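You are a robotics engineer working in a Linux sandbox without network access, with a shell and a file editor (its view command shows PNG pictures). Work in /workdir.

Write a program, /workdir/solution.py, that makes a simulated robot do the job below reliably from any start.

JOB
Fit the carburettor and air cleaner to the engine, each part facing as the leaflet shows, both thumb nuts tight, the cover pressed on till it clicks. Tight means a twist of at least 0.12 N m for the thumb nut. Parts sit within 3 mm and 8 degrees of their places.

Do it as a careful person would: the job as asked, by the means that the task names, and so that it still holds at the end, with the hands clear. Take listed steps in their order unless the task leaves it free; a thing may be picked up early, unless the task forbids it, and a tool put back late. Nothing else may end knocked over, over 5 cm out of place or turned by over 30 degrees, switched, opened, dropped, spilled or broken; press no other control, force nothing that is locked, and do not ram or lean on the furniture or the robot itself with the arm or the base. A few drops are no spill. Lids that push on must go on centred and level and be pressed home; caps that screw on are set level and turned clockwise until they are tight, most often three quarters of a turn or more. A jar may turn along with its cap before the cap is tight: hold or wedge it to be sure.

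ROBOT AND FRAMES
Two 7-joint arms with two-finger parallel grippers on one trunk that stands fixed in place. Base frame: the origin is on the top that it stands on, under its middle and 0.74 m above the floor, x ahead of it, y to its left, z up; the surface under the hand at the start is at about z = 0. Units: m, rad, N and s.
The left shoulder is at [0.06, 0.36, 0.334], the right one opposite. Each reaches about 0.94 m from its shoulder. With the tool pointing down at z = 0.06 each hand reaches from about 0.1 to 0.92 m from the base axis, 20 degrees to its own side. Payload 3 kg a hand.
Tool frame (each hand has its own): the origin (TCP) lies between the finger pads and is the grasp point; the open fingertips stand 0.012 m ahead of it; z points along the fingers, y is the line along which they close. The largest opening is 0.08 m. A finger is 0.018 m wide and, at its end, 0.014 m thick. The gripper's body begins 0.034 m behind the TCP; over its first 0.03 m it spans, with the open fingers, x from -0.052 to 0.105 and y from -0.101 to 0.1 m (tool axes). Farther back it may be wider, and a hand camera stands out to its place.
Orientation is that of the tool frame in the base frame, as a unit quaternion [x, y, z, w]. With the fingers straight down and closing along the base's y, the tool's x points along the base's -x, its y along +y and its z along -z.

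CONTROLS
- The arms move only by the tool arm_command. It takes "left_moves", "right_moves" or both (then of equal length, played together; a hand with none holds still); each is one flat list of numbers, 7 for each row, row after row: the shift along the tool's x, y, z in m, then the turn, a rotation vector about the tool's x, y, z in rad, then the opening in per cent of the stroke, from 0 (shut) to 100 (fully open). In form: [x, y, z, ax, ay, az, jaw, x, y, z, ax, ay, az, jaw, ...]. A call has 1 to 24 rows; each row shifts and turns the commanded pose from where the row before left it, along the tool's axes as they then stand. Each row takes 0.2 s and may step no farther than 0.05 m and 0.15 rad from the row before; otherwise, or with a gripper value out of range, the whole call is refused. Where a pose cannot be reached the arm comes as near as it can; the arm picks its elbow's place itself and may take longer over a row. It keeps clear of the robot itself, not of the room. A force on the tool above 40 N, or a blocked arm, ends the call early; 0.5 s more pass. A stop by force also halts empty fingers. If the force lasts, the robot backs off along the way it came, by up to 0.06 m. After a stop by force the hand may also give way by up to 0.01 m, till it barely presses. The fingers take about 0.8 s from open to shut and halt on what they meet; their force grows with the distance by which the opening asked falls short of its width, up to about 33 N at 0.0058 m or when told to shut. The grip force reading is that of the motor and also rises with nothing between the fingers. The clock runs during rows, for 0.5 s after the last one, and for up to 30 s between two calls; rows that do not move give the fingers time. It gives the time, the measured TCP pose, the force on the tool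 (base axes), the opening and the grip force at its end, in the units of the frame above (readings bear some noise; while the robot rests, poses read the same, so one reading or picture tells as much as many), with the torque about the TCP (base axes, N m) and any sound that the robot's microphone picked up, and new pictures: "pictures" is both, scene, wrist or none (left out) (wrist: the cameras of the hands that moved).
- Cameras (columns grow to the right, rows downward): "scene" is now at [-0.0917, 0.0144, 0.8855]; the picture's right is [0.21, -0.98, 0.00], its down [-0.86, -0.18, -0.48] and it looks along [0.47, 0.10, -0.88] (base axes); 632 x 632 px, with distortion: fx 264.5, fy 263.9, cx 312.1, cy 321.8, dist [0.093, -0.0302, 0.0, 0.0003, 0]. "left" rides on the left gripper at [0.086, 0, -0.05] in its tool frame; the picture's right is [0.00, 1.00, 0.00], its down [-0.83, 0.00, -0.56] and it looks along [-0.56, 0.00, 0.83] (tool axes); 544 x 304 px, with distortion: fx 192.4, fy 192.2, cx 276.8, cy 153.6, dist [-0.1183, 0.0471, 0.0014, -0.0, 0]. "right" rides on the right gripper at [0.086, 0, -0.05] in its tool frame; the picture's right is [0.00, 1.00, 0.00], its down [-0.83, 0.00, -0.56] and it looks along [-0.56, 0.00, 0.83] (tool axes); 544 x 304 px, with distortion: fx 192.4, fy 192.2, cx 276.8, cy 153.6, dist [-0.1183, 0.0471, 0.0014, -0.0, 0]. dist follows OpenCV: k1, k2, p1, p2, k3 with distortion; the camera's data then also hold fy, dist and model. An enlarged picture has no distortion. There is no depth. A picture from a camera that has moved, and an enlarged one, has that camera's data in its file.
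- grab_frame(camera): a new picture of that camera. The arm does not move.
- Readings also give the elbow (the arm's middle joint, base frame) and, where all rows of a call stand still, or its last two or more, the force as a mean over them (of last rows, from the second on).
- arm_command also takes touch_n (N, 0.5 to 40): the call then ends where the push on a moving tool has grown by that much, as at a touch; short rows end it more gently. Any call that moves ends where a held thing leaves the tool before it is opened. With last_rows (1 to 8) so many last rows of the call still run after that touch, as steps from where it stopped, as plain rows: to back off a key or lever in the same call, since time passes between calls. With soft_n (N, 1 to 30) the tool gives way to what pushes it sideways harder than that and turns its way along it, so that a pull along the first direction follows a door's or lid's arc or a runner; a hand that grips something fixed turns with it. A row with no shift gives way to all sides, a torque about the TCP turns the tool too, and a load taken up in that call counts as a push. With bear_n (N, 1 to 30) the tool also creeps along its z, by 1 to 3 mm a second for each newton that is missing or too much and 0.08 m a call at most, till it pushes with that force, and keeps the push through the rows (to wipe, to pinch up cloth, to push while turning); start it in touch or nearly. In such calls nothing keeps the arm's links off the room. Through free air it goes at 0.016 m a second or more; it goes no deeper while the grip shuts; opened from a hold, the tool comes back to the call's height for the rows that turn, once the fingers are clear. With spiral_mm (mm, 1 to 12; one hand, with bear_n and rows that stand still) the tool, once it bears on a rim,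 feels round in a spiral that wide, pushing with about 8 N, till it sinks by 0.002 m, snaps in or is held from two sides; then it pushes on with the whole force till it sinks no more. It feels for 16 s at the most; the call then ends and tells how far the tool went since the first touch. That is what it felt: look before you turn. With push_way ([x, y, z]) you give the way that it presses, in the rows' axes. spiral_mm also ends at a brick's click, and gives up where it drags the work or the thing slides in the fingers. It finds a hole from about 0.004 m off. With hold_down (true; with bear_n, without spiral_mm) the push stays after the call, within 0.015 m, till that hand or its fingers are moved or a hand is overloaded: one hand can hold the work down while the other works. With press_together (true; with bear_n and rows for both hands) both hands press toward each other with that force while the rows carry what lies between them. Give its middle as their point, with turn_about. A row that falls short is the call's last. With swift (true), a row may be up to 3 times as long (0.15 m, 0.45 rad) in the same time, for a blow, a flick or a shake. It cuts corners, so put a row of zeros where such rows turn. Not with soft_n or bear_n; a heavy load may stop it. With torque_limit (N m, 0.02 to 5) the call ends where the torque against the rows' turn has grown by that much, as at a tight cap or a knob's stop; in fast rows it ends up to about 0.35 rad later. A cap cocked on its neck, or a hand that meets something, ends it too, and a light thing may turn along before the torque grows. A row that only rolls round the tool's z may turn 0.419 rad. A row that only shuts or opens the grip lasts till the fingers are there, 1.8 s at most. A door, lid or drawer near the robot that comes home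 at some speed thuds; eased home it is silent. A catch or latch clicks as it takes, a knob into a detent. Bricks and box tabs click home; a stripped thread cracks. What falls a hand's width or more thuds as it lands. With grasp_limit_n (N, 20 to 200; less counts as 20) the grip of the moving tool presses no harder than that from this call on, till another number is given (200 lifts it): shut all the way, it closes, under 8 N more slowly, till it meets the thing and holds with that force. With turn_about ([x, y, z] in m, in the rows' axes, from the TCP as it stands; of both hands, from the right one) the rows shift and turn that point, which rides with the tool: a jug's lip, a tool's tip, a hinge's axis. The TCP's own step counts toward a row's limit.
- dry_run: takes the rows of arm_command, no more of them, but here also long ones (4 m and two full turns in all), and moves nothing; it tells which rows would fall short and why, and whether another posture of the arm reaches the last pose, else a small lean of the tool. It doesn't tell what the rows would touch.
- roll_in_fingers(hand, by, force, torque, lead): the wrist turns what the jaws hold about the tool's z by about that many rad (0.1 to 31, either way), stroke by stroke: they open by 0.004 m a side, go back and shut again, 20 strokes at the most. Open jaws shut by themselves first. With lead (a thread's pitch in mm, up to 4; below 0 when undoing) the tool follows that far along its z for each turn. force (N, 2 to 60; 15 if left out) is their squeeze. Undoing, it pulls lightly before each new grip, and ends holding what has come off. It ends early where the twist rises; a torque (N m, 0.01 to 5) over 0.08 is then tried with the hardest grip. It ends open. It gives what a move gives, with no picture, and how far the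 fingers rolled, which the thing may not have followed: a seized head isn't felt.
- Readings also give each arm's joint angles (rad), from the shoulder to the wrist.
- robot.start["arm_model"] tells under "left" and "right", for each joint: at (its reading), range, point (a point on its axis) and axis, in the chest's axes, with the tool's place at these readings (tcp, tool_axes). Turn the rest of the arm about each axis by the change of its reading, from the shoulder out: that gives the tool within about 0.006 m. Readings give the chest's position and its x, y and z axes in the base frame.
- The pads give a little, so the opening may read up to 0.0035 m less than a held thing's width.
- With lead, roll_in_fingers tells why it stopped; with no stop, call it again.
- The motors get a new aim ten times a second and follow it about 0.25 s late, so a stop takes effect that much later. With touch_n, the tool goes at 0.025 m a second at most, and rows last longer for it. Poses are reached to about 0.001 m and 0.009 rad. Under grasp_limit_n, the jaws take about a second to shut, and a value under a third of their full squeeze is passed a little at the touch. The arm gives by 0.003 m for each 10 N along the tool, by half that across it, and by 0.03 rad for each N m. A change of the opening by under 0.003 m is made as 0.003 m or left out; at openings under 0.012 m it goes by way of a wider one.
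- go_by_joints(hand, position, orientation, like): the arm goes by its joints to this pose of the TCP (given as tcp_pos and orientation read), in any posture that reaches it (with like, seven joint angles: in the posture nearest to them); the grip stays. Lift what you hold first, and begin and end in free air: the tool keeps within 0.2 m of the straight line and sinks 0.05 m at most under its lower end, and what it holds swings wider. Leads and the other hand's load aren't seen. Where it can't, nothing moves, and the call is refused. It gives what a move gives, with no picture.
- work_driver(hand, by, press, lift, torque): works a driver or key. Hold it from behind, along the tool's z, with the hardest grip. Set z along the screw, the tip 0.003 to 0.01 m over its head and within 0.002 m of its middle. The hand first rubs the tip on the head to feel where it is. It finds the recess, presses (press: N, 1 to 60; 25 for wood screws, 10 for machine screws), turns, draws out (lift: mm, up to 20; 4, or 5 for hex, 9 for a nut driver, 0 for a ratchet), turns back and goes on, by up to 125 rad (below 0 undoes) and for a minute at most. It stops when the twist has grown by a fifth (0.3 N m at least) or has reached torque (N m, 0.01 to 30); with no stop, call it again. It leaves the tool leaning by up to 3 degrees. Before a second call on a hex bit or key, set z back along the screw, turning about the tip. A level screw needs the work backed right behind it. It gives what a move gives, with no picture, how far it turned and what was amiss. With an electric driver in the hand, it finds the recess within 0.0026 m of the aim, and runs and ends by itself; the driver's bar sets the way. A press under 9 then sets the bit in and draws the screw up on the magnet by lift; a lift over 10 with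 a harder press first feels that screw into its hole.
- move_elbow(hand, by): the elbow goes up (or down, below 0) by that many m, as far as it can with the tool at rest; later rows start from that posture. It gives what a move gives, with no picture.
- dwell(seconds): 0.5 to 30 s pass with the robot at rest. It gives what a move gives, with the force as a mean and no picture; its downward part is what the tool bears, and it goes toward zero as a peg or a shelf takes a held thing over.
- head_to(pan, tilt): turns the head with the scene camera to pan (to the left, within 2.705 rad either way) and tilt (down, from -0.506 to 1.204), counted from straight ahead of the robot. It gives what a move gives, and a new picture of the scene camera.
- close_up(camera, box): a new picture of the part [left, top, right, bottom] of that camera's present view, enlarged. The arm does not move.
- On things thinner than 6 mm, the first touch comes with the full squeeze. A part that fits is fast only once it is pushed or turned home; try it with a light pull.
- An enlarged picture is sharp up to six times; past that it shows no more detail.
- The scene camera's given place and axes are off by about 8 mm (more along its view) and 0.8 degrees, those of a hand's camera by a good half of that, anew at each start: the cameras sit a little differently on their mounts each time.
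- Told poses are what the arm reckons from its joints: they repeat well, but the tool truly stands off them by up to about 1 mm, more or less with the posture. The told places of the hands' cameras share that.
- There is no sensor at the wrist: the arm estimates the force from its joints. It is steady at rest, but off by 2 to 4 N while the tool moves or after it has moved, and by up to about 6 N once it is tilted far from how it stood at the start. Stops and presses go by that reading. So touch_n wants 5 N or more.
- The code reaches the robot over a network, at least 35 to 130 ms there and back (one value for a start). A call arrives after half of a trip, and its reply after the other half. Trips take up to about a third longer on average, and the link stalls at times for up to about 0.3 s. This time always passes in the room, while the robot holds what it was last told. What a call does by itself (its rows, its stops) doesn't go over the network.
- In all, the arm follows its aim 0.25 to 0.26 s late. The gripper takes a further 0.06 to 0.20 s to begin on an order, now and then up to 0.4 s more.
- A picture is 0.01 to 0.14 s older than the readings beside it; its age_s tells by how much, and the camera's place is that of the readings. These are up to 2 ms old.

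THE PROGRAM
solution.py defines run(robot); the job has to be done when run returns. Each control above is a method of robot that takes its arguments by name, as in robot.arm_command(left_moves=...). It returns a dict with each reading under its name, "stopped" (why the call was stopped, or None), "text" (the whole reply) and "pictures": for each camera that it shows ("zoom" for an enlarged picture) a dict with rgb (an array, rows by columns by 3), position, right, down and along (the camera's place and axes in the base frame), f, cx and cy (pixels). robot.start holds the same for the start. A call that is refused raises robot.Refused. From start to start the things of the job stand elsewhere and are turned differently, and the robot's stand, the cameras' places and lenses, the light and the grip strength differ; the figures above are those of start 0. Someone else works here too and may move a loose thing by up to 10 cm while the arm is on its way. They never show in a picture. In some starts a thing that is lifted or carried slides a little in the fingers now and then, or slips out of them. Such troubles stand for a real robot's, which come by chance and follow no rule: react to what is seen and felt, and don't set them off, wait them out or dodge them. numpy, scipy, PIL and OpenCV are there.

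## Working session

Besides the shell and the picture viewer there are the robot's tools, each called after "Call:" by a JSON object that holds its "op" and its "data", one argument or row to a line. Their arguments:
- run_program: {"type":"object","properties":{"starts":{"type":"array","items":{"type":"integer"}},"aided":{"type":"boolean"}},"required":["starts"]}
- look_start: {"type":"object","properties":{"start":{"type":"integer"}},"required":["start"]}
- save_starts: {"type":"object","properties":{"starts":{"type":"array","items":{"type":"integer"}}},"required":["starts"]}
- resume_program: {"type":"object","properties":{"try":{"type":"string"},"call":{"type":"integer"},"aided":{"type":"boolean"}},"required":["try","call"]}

Start 0 reads:
time_s: 0.0
left_tcp_pos: [0.4525, 0.4963, 0.3817]
left_orientation: [0.0, 1.0, 0.0, 0.0]
left_force: [0.0, 0.0, 0.0]
left_ft_torque: [0.0, 0.0, 0.0]
left_gripper_width: 0.0801
left_grip_force: 0.0
left_joint angles: [-0.314, -0.438, -0.017, 2.391, -0.009, 1.189, -0.328]
left_elbow: [0.003, 0.343, 0.6549]
right_tcp_pos: [0.5919, 0.035, 0.3411]
right_orientation: [0.0, 1.0, 0.0, 0.0]
right_force: [0.0, 0.0, 0.0]
right_ft_torque: [0.0, 0.0, 0.0]
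right_gripper_width: 0.0801
right_grip_force: 0.0
right_joint angles: [0.571, 0.351, 0.082, 1.573, -0.03, 1.22, 0.658]
right_elbow: [0.213, -0.2541, 0.603]
chest position: [-0.0, 0.0, 0.3338]
chest axes: [[1.0, -0.0002, 0.0], [0.0002, 1.0, 0.0], [0.0, 0.0, 1.0]]
head pan, tilt: [0.208, 1.075]
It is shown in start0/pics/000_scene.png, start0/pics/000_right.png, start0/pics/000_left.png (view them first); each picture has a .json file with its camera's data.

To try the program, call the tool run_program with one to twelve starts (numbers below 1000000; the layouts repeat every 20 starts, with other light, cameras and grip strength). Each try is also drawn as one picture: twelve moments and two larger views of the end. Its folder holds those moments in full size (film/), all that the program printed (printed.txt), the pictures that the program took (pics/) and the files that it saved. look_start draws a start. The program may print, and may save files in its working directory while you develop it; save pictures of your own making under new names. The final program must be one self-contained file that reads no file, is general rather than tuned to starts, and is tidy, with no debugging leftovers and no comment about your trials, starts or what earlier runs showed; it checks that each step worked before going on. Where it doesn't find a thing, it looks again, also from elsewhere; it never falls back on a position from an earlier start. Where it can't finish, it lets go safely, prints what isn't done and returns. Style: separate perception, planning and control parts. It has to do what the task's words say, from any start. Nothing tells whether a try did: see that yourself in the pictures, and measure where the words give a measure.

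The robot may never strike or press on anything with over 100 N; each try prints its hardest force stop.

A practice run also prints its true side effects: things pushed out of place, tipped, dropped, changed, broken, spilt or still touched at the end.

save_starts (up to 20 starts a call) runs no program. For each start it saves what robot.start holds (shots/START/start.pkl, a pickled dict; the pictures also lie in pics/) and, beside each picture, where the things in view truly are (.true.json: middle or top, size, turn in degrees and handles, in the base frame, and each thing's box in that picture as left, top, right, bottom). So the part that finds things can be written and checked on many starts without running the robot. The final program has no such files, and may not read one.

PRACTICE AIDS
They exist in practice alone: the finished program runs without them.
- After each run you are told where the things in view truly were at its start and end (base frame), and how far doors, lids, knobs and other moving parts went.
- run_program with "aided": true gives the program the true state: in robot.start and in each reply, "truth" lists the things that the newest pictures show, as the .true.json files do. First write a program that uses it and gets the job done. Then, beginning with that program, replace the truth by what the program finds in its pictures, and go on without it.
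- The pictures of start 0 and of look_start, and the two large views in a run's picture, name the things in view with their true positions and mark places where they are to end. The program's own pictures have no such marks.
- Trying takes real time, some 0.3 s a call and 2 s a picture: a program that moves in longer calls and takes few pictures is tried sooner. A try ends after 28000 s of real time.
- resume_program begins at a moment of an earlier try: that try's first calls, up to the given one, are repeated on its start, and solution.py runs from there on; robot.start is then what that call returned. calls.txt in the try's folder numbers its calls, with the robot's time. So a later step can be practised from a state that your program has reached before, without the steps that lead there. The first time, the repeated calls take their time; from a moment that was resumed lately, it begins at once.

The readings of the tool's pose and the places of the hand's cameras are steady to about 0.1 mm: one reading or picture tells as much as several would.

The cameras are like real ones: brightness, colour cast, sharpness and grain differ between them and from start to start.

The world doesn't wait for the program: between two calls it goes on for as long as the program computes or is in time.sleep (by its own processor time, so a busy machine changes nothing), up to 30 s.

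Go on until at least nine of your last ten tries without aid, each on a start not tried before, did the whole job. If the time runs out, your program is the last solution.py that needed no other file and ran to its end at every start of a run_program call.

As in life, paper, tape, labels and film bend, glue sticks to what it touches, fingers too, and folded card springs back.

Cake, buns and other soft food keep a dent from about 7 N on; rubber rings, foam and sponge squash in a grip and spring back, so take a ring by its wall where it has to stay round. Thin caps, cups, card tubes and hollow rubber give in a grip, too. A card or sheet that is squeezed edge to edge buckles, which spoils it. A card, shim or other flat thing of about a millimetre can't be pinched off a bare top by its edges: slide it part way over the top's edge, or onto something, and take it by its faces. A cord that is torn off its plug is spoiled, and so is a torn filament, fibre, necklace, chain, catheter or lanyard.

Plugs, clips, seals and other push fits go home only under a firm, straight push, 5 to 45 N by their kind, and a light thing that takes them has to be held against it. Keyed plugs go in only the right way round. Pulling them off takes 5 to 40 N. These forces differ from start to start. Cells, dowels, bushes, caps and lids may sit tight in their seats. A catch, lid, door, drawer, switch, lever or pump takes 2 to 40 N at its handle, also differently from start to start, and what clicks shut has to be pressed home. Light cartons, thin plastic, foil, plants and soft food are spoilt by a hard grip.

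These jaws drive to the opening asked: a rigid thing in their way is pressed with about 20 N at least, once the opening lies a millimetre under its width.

```bash
cd /workdir; ls -laR . | head -50; cat start0/pics/*.json; nproc; free -g; python3 -V; pip list 2>/dev/null
```

```text
.:
total 16
drwxr-xr-x  4 agent agent 4096 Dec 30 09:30 .
drwxr-xr-x 22 root  root  4096 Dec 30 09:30 ..
drwxr-xr-x  2 agent agent 4096 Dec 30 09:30 pics
drwxr-xr-x  3 agent agent 4096 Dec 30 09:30 start0

./pics:
total 8
drwxr-xr-x 2 agent agent 4096 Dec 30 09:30 .
drwxr-xr-x 4 agent agent 4096 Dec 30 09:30 ..

./start0:
total 12
drwxr-xr-x 3 agent agent 4096 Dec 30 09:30 .
drwxr-xr-x 4 agent agent 4096 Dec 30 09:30 ..
drwxr-xr-x 2 agent agent 4096 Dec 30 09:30 pics

./start0/pics:
total 1068
drwxr-xr-x 2 agent agent   4096 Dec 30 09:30 .
drwxr-xr-x 3 agent agent   4096 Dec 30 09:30 ..
-rw-r--r-- 1 agent agent    268 Jan  1  1970 000_left.json
-rw-r--r-- 1 agent agent 250798 Jan  1  1970 000_left.png
-rw-r--r-- 1 agent agent    270 Jan  1  1970 000_right.json
-rw-r--r-- 1 agent agent 268444 Jan  1  1970 000_right.png
-rw-r--r-- 1 agent agent    272 Jan  1  1970 000_scene.json
-rw-r--r-- 1 agent agent 547696 Jan  1  1970 000_scene.png
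{"position": [0.3672, 0.4966, 0.432], "right": [-0.0027, 1.0, 0.0004], "down": [0.8263, 0.002, 0.5633], "along": [0.5633, 0.0019, -0.8263], "f": 192.4, "cx": 276.8, "cy": 153.6, "fy": 192.2, "dist": [-0.1183, 0.0471, 0.0014, -0.0, 0], "model": "radial", "age_s": 0.12}{"position": [0.5055, 0.0347, 0.3916], "right": [-0.0031, 1.0, 0.0002], "down": [0.8262, 0.0024, 0.5635], "along": [0.5635, 0.002, -0.8262], "f": 192.4, "cx": 276.8, "cy": 153.6, "fy": 192.2, "dist": [-0.1183, 0.0471, 0.0014, -0.0, 0], "model": "radial", "age_s": 0.111}{"position": [-0.0917, 0.0144, 0.8855], "right": [0.2062, -0.9785, 0.0], "down": [-0.8605, -0.1813, -0.4762], "along": [0.466, 0.0982, -0.8793], "f": 264.5, "cx": 312.1, "cy": 321.8, "fy": 263.9, "dist": [0.093, -0.0302, 0.0, 0.0003, 0], "model": "radial", "age_s": 0.125}2
               total        used        free      shared  buff/cache   available
Mem:               3           0           3           0           0           3
Swap:              0           0           0
Python 3.13.15
```

View /workdir/start0/pics/000_scene.png

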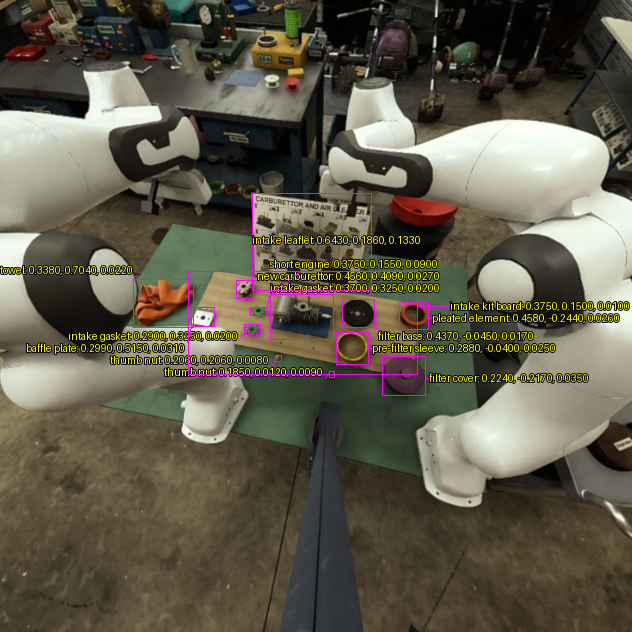

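View /workdir/start0/pics/000_right.png

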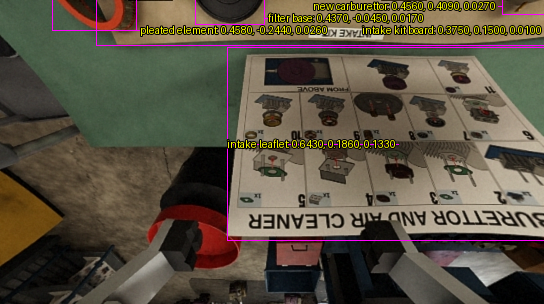

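View /workdir/start0/pics/000_left.png

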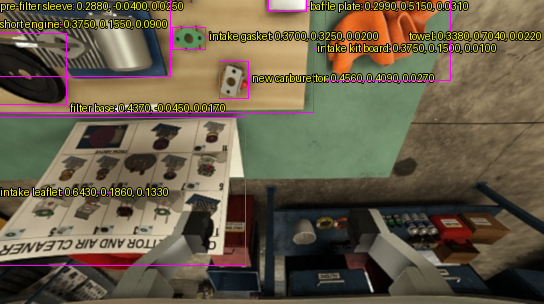

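Call:
{"op": "save_starts", "data": {
  "starts": [0,1,2,3,4,5,6,7,8,9,10,11,12,13,14,15,16,17,18,19]
}}

```text
shots/0: start.pkl, pics/000_scene.true.json, pics/000_right.true.json, pics/000_left.true.json
shots/1: start.pkl, pics/000_scene.true.json, pics/000_right.true.json, pics/000_left.true.json
shots/2: start.pkl, pics/000_scene.true.json, pics/000_right.true.json, pics/000_left.true.json
shots/3: start.pkl, pics/000_scene.true.json, pics/000_right.true.json, pics/000_left.true.json
shots/4: start.pkl, pics/000_scene.true.json, pics/000_right.true.json, pics/000_left.true.json
shots/5: start.pkl, pics/000_scene.true.json, pics/000_right.true.json, pics/000_left.true.json
shots/6: start.pkl, pics/000_scene.true.json, pics/000_right.true.json, pics/000_left.true.json
shots/7: start.pkl, pics/000_scene.true.json, pics/000_right.true.json, pics/000_left.true.json
shots/8: start.pkl, pics/000_scene.true.json, pics/000_right.true.json, pics/000_left.true.json
shots/9: start.pkl, pics/000_scene.true.json, pics/000_right.true.json, pics/000_left.true.json
shots/10: start.pkl, pics/000_scene.true.json, pics/000_right.true.json, pics/000_left.true.json
shots/11: start.pkl, pics/000_scene.true.json, pics/000_right.true.json, pics/000_left.true.json
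shots/12: start.pkl, pics/000_scene.true.json, pics/000_right.true.json, pics/000_left.true.json
shots/13: start.pkl, pics/000_scene.true.json, pics/000_right.true.json, pics/000_left.true.json
shots/14: start.pkl, pics/000_scene.true.json, pics/000_right.true.json, pics/000_left.true.json
shots/15: start.pkl, pics/000_scene.true.json, pics/000_right.true.json, pics/000_left.true.json
shots/16: start.pkl, pics/000_scene.true.json, pics/000_right.true.json, pics/000_left.true.json
shots/17: start.pkl, pics/000_scene.true.json, pics/000_right.true.json, pics/000_left.true.json
shots/18: start.pkl, pics/000_scene.true.json, pics/000_right.true.json, pics/000_left.true.json
shots/19: start.pkl, pics/000_scene.true.json, pics/000_right.true.json, pics/000_left.true.json
```

```bash
cd /workdir; cat > solution.py <<'EOF'
import numpy as np
def run(robot):
    print(robot.start.keys())
    print(robot.start['text'])
    print(robot.start['arm_model'])
    print(robot.start.get('truth'))
    r=robot.close_up(camera='scene', box=[245,185,380,290])
    print(r['text'])
    print({k:v for k,v in r['pictures']['zoom'].items() if k!='rgb'}, r['pictures']['zoom']['rgb'].shape)
    r=robot.close_up(camera='scene', box=[180,265,310,390])
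    r=robot.close_up(camera='scene', box=[305,275,440,400])
    r=robot.close_up(camera='scene', box=[260,280,345,350])
    r=robot.close_up(camera='right', box=[225,45,400,145])
    r=robot.close_up(camera='right', box=[225,135,400,240])
    r=robot.close_up(camera='right', box=[380,45,544,145])
    r=robot.close_up(camera='right', box=[380,135,544,240])
    print({k:v for k,v in r['pictures']['zoom'].items() if k!='rgb'}, r['pictures']['zoom']['rgb'].shape)
EOF
```

```text
(no output)
```

Call:
{"op": "run_program", "data": {
  "starts": [0],
  "aided": true
}}

```text
start 0: the program ran to its end; ended at 1 s after 8 calls; force stops 0; side effects: none; picture: runs/002_start0/film.png
truly, at the start (base frame, m): intake gasket middle [0.29, 0.325, 0.02], turned -90.0 degrees; baffle plate middle [0.299, 0.515, 0.031], turned -90.0 degrees; intake gasket middle [0.37, 0.325, 0.02], turned -90.0 degrees; new carburettor middle [0.456, 0.409, 0.027], turned 158.0 degrees; filter base middle [0.437, -0.045, 0.017], turned -90.0 degrees; pleated element middle [0.458, -0.244, 0.026], turned -144.0 degrees; pre-filter sleeve middle [0.288, -0.04, 0.025], turned -90.0 degrees; thumb nut middle [0.206, 0.206, 0.008], turned -90.0 degrees; thumb nut middle [0.185, 0.012, 0.009], turned -80.0 degrees; filter cover middle [0.224, -0.217, 0.035], turned 141.0 degrees; intake leaflet middle [0.643, 0.186, 0.133], turned -89.0 degrees; short engine middle [0.375, 0.155, 0.09], turned -90.0 degrees; intake kit board middle [0.375, 0.15, 0.01], turned -90.0 degrees; towel middle [0.338, 0.704, 0.022], its own corners [[0.307, 0.786, 0.003], [0.23, 0.709, 0.008], [0.449, 0.648, 0.003], [0.395, 0.774, 0.021]], 25% lying open
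truly, at the end (base frame, m): intake gasket middle [0.29, 0.325, 0.02], turned -90.0 degrees; baffle plate middle [0.299, 0.515, 0.031], turned -90.0 degrees; intake gasket middle [0.37, 0.325, 0.02], turned -90.0 degrees; new carburettor middle [0.456, 0.409, 0.027], turned 158.0 degrees; filter base middle [0.437, -0.045, 0.017], turned -90.0 degrees; pleated element middle [0.458, -0.244, 0.026], turned -144.0 degrees; pre-filter sleeve middle [0.288, -0.04, 0.025], turned -90.0 degrees; thumb nut middle [0.206, 0.206, 0.008], turned -90.0 degrees; thumb nut middle [0.185, 0.012, 0.009], turned -80.0 degrees; filter cover middle [0.224, -0.217, 0.035], turned 141.0 degrees; intake leaflet middle [0.643, 0.186, 0.133], turned -89.0 degrees; short engine middle [0.375, 0.155, 0.09], turned -90.0 degrees; intake kit board middle [0.375, 0.15, 0.01], turned -90.0 degrees; towel middle [0.338, 0.704, 0.022], its own corners [[0.307, 0.786, 0.003], [0.23, 0.709, 0.008], [0.449, 0.648, 0.003], [0.395, 0.774, 0.021]], 25% lying open
, 0.024], 'yaw': -90.0, 'tilt': 0, 'foot_top_z': [0.019, 0.043]}, {'name': 'intake gasket', 'centre': [0.37, 0.325, 0.02], 'size': [0.062, 0.038, 0.002], 'yaw': -90.0, 'tilt': 0, 'foot_top_z': [0.019, 0.021]}, {'name': 'new carburettor', 'centre': [0.456, 0.409, 0.027], 'size': [0.071, 0.055, 0.034], 'yaw': 158.0, 'tilt': 0, 'foot_top_z': [0.01, 0.044]}, {'name': 'filter base', 'centre': [0.437, -0.045, 0.017], 'size': [0.122, 0.122, 0.014], 'yaw': -90.0, 'tilt': 0, 'foot_top_z': [0.01, 0.024]}, {'name': 'pleated element', 'centre': [0.458, -0.244, 0.026], 'size': [0.092, 0.092, 0.032], 'yaw': -144.0, 'tilt': 0, 'foot_top_z': [0.01, 0.042]}, {'name': 'pre-filter sleeve', 'centre': [0.288, -0.04, 0.025], 'size': [0.107, 0.107, 0.03], 'yaw': -90.0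, 'tilt': 0, 'foot_top_z': [0.01, 0.04]}, {'name': 'thumb nut', 'centre': [0.206, 0.206, 0.008], 'size': [0.016, 0.016, 0.017], 'yaw': -90.0, 'tilt': 90, 'foot_top_z': [-0.002, 0.018]}, {'name': 'thumb nut', 'centre': [0.185, 0.012, 0.009], 'size': [0.016, 0.016, 0.017], 'yaw': -80.0, 'tilt': 0, 'foot_top_z': [0.0, 0.017]}, {'name': 'filter cover', 'centre': [0.224, -0.217, 0.035], 'size': [0.122, 0.122, 0.056], 'yaw': 141.0, 'tilt': 7, 'foot_top_z': [-0.003, 0.073]}, {'name': 'intake leaflet', 'centre': [0.643, 0.186, 0.133], 'size': [0.42, 0.193, 0.265], 'yaw': -89.0, 'tilt': 0, 'foot_top_z': [0.0, 0.265]}, {'name': 'short engine', 'centre': [0.375, 0.155, 0.09], 'size': [0.21, 0.13, 0.159], 'yaw': -90.0, 'tilt': 0, 'foot_top_z': [0.01, 0.169]}, {'name': 'intake kit board', 'centre': [0.375, 0.15, 0.01], 'size': [0.82, 0.3, 0.019], 'yaw': -90.0, 'tilt': 0, 'foot_top_z': [0.0, 0.019]}, {'name': 'towel', 'centre': [0.338, 0.704, 0.022], 'corners': [[0.449, 0.648, 0.003], [0.302, 0.806, 0.016], [0.23, 0.709, 0.008], [0.394, 0.601, 0.006]], 'top_z': 0.067, 'own_corners': [[0.307, 0.786, 0.003], [0.23, 0.709, 0.008], [0.449, 0.648, 0.003], [0.395, 0.774, 0.021]], 'lies_open': 0.25}]
4.72 times; it has an f, cx and cy of its own
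{'position': array([-0.0917,  0.0144,  0.8855]), 'right': array([ 0.2064, -0.9785,  0.    ]), 'down': array([-0.8604, -0.1815, -0.4762]), 'along': array([ 0.4659,  0.0983, -0.8793]), 'f': 1247.3, 'cx': 314.2, 'cy': 706.9, 'age_s': 0.122} (632, 632, 3)
{'position': array([0.5055, 0.0348, 0.3916]), 'right': array([-3.3e-03,  1.0e+00,  2.0e-04]), 'down': array([0.8262, 0.0026, 0.5635]), 'along': array([ 0.5635,  0.0021, -0.8262]), 'f': 521.8, 'cx': -250.6, 'cy': 55.2, 'age_s': 0.111} (307, 544, 3)
```

```bash
cd /workdir; ls -R runs | head -60; cat runs/002_start0/printed.txt | cut -c1-3000; cat runs/002_start0/calls.txt
```

```text
runs:
002_start0

runs/002_start0:
calls.txt
film
film.png
pics
printed.txt
solution.py

runs/002_start0/film:
00_0s.png
01_0s.png
02_0s.png
03_0s.png
04_0s.png
05_0s.png
06_1s.png
07_1s.png
08_1s.png
09_1s.png
10_1s.png
11_1s.png

runs/002_start0/pics:
000_left.json
000_left.png
000_right.json
000_right.png
000_scene.json
000_scene.png
001_zoom.json
001_zoom.png
002_zoom.json
002_zoom.png
003_zoom.json
003_zoom.png
004_zoom.json
004_zoom.png
005_zoom.json
005_zoom.png
006_zoom.json
006_zoom.png
007_zoom.json
007_zoom.png
008_zoom.json
008_zoom.png
dict_keys(['stopped', 'text', 'time_s', 'left_tcp_pos', 'left_orientation', 'left_force', 'left_ft_torque', 'left_gripper_width', 'left_grip_force', 'left_joint angles', 'left_elbow', 'right_tcp_pos', 'right_orientation', 'right_force', 'right_ft_torque', 'right_gripper_width', 'right_grip_force', 'right_joint angles', 'right_elbow', 'chest position', 'chest axes', 'head pan, tilt', 'truth', 'pictures', 'arm_model'])
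time_s: 0.0
left_tcp_pos: [0.4525, 0.4963, 0.3817]
left_orientation: [0.0, 1.0, 0.0, 0.0]
left_force: [0.0, 0.0, 0.0]
left_ft_torque: [0.0, 0.0, 0.0]
left_gripper_width: 0.0801
left_grip_force: 0.0
left_joint angles: [-0.314, -0.438, -0.017, 2.391, -0.009, 1.189, -0.328]
left_elbow: [0.003, 0.343, 0.6549]
right_tcp_pos: [0.5919, 0.035, 0.3411]
right_orientation: [0.0, 1.0, 0.0, 0.0]
right_force: [0.0, 0.0, 0.0]
right_ft_torque: [0.0, 0.0, 0.0]
right_gripper_width: 0.0801
right_grip_force: 0.0
right_joint angles: [0.571, 0.351, 0.082, 1.573, -0.03, 1.22, 0.658]
right_elbow: [0.213, -0.2541, 0.603]
chest position: [-0.0, 0.0, 0.3338]
chest axes: [[1.0, -0.0002, 0.0], [0.0002, 1.0, 0.0], [0.0, 0.0, 1.0]]
head pan, tilt: [0.208, 1.075]
{'left': {'at': [-0.31433, -0.43878, -0.0178, 2.39145, -0.0082, 1.18874, -0.32795], 'range': [[-2.86234, 2.86234], [-1.72788, 1.72788], [-2.86234, 2.86234], [0.10472, 3.03687], [-2.86234, 2.86234], [-0.57596, 3.12414], [-3.64774, 2.07694]], 'point': [[0.06, 0.36, 0.0], [0.06, 0.36, 0.0], [-0.0677, 0.3185, 0.2861], [0.0029, 0.343, 0.3211], [0.3692, 0.4681, 0.2546], [0.3692, 0.4681, 0.2546], [0.4525, 0.4964, 0.1476]], 'axis': [[0.0, 0.0, -1.0], [-0.3093, 0.951, 0.0], [0.404, 0.1314, -0.9053], [-0.3245, 0.9459, -0.0075], [-0.8787, -0.2984, 0.3727], [-0.3216, 0.9469, 0.0001], [-0.0002, -0.0001, 1.0]], 'slides': [False, False, False, False, False, False, False], 'tcp': [0.4525, 0.4964, 0.0476], 'tool_axes': [[-1.0, 0.0005, -0.0002], [0.0005, 1.0, 0.0001], [0.0002, 0.0001, -1.0]]}, 'right': {'at': [0.5702, 0.35046, 0.08133, 1.57202, -0.02967, 1.22016, 0.65712], 'range': [[-2.86234, 2.86234], [-1.72788, 1.72788], [-2.86234, 2.86234], [0.10472, 3.03687], [-2.86234, 2.86234], [-0.57596, 3.12414], [-3.64774, 2.07694]], 'point': [[0.06, -0.36, 0.0], [0.06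, -0.36, 0.0], [0.1513, -0.3014, 0.2968], [0.2127, -0.2541, 0.2686], [0.5222, -0.0185, 0.2142], [0.5222, -0.0185, 0.2142], [0.5919, 0.0352, 0.1072]], 'axis': [[0.0, 0.0, 1.0], [-0.5398, 0.8418, 0.0], [0.289, 0.1853, 0.9392], [-0.6023, 0.7978, 0.0279], [0.7438, 0.5735, -0.3433], [-0.6106, 0.7919, 0.0], [0.0, 0.0001, -1.0]], 'slides': [False, False, False, False, False, False, False], 'tcp': [0.5919, 0.0352, 0.0072], 'tool_axes': [[-1.0, 0.0003, 0.0], [0.0003, 1.0, 0.0001], [0.0, 0.0001, -1.0]]}}
[{'name': 'intake gasket', 'centre': [0.29, 0.325, 0.02], 'size': [0.062, 0.038, 0.002], 'yaw': -90.0, 'tilt': 0, 'foot_top_z': [0.019, 0.021]}, {'name': 'baffle plate', 'centre': [0.299, 0.515, 0.031], 'size': [0.068, 0.058, 0.024], 'yaw': -90.0, 'tilt': 0, 'foot_top_z': [0.019, 0.043]}, {'name': 'intake gasket', 'centre': [0.37, 0.325, 0.02], 'size': [0.062, 0.038, 0.002], 'yaw': -90.0, 'tilt': 0, 'foot_top_z': [0.019, 0.021]}, {'name': 'new carburettor', 'centre': [0.456, 0.409, 0.027], 'size': [0.071, 0.055, 0.034], 'yaw': 158.0, 'tilt': 0, 'foot_top_z': [0.01, 0.044]}, {'name': 'filter base', 'centre': [0.437, -0.045, 0.017], 'size': [0.122, 0.122, 0.014], 'yaw': -90.0, 'tilt': 0, 'foot_top_z': [0.01, 0.024]}, {'name': 'pleated element', 'centre': [0.458, -0.244, 0.026], 'size': [0.092, 0.092, 0.032], 'yaw': -144.0, 'tilt': 0, 'foot_top_z': [0.01, 0.042]}, {'name': 'pre-filter sleeve', 'centre': [0.288, -0.04, 0.025], 'size': [0.107, 0.107, 0.03], 'yaw': -90.0, 'tilt': 0, 'foot_top_z': [0.01, 0.04]}, {'name': 'thumb nut', 'centre': [0.206, 0.206, 0.008], 'size': [0.016, 0.016, 0.017], 'yaw': -90.0, 'tilt': 90, 'foot_top_z': [-0.002, 0.018]}, {'name': 'thumb nut', 'centre': [0.185, 0.012, 0.009], 'size': [0.016, 0.016, 0.017], 'yaw': -80.0, 'tilt': 0, 'foot_top_z': [0.0, 0.017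]}, {'name': 'filter cover', 'centre': [0.224, -0.217, 0.035], 'size': [0.122, 0.122, 0.056], 'yaw': 141.0, 'tilt': 7, 'foot_top_z': [-0.003, 0.073]}, {'name': 'intake leaflet', 'centre': [0.643, 0.186, 0.133], 'size': [0.42, 0.193, 0.265], 'yaw': -89.0, 'tilt': 0, 'foot_top_z': [0.0, 0.265]}, {'name': 'short engine', 'centre': [0.375, 0.155, 0.09], 'size': [0.21, 0.13, 0.159], 'yaw': -90.0, 'tilt': 0, 'foot_top_z': [0.01, 0.169]}, {'name': 'intake kit board', 'centre': [0.375, 0.15, 0.01], 'size': [0.82, 0.3, 0.019], 'yaw': -90.0, 'tilt': 0, 'foot_top_z': [0.0, 0.019]}, {'name': 'towel', 'centre': [0.338, 0.704, 0.022], 'corners': [[0.449, 0.648, 0.003], [0.302, 0.806, 0.016], [0.23, 0.709, 0.008], [0.394, 0.601, 0.006]], 'top_z': 0.067, 'own_corners': [[0.307, 0.786, 0.003], [0.23, 0.709, 0.008], [0.449, 0.648, 0.003], [0.395, 0.774, 0.021]], 'lies_open': 0.25}]
4.72 times; it has an f, cx and cy of its own
{'position': array([-0.0917,  0.0144,  0.8855]), 'right': array([ 0.2064, -0.9785,  0.    ]), 'down': array([-0.8604, -0.1815, -0.4762]), 'along': array([ 0.4659,  0.0983, -0.8793]), 'f': 1247.3, 'cx': 314.2, 'cy': 706.9, 'age_s': 0.122} (632, 632, 3)
{'position': array([0.5055, 0.0348, 0.3916]), 'right': array([-3.3e-03,  1.0e+00,  2.0e-04]), 'down': array([0.8262, 0.0026, 0.5635]), 'along': array([ 0.5635,  0.0021, -0.8262]), 'f': 521.8, 'cx': -250.6, 'cy': 55.2, 'age_s': 0.111} (307, 544, 3)
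1 0.1 s close_up
2 0.3 s close_up
3 0.5 s close_up
4 0.6 s close_up
5 0.8 s close_up
6 0.9 s close_up
7 1.1 s close_up
8 1.2 s close_up
```

View /workdir/runs/002_start0/film.png

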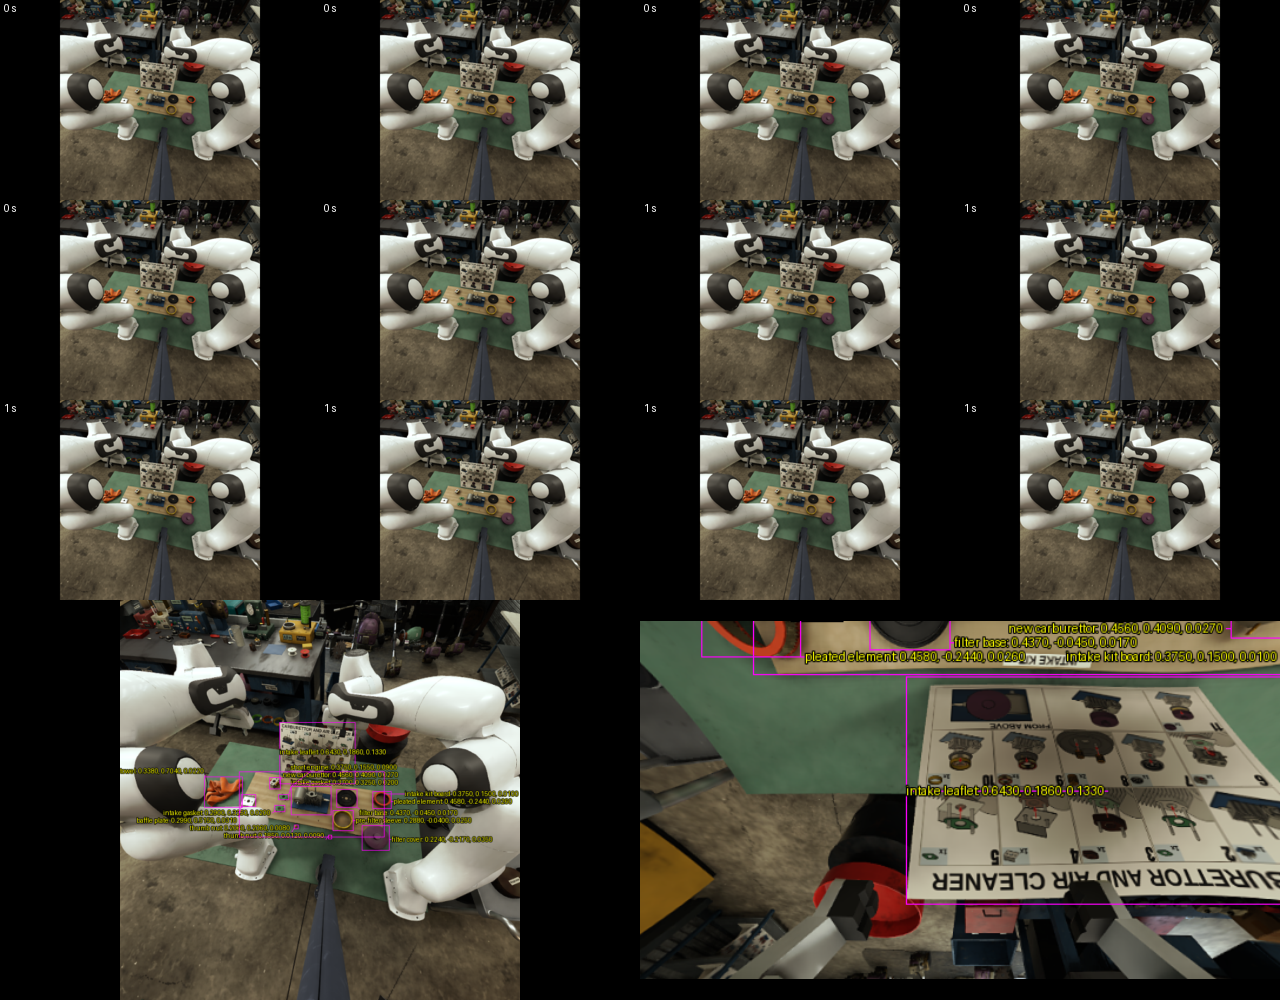

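View /workdir/runs/002_start0/pics/001_zoom.png

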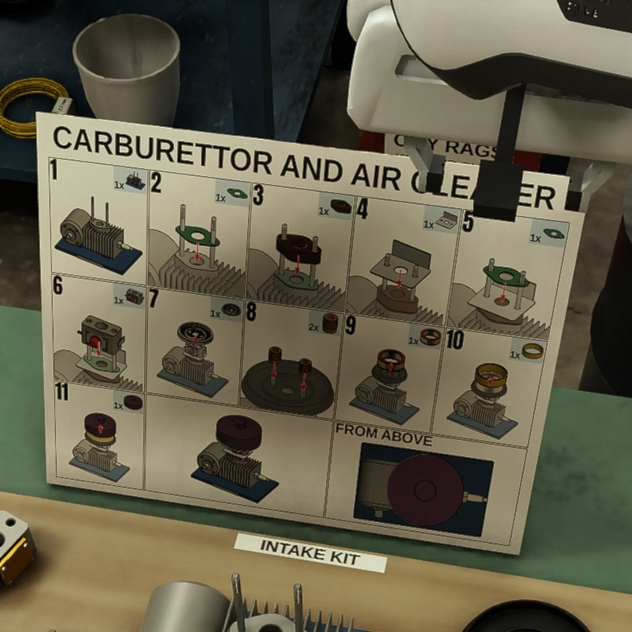

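```bash
cd /workdir; cat > mont.py <<'EOF'
import sys
from PIL import Image
def mont(files,out,cols=2,rot=0,scale=1.0):
    ims=[Image.open(f).convert('RGB') for f in files]
    if rot: ims=[i.rotate(rot,expand=True) for i in ims]
    if scale!=1: ims=[i.resize((int(i.width*scale),int(i.height*scale)),Image.LANCZOS) for i in ims]
    w=max(i.width for i in ims);h=max(i.height for i in ims)
    rows=(len(ims)+cols-1)//cols
    M=Image.new('RGB',(w*cols,h*rows))
    for k,i in enumerate(ims): M.paste(i,((k%cols)*w,(k//cols)*h))
    M.save(out)
if __name__=='__main__':
    mont(sys.argv[5:],sys.argv[1],int(sys.argv[2]),int(sys.argv[3]),float(sys.argv[4]))
EOF
P=runs/002_start0/pics; python3 mont.py pics/a.png 2 180 1.3 $P/008_zoom.png $P/006_zoom.png $P/007_zoom.png $P/005_zoom.png; python3 mont.py pics/b.png 3 0 0.9 $P/002_zoom.png $P/004_zoom.png $P/003_zoom.png
```

```text
(no output)
```

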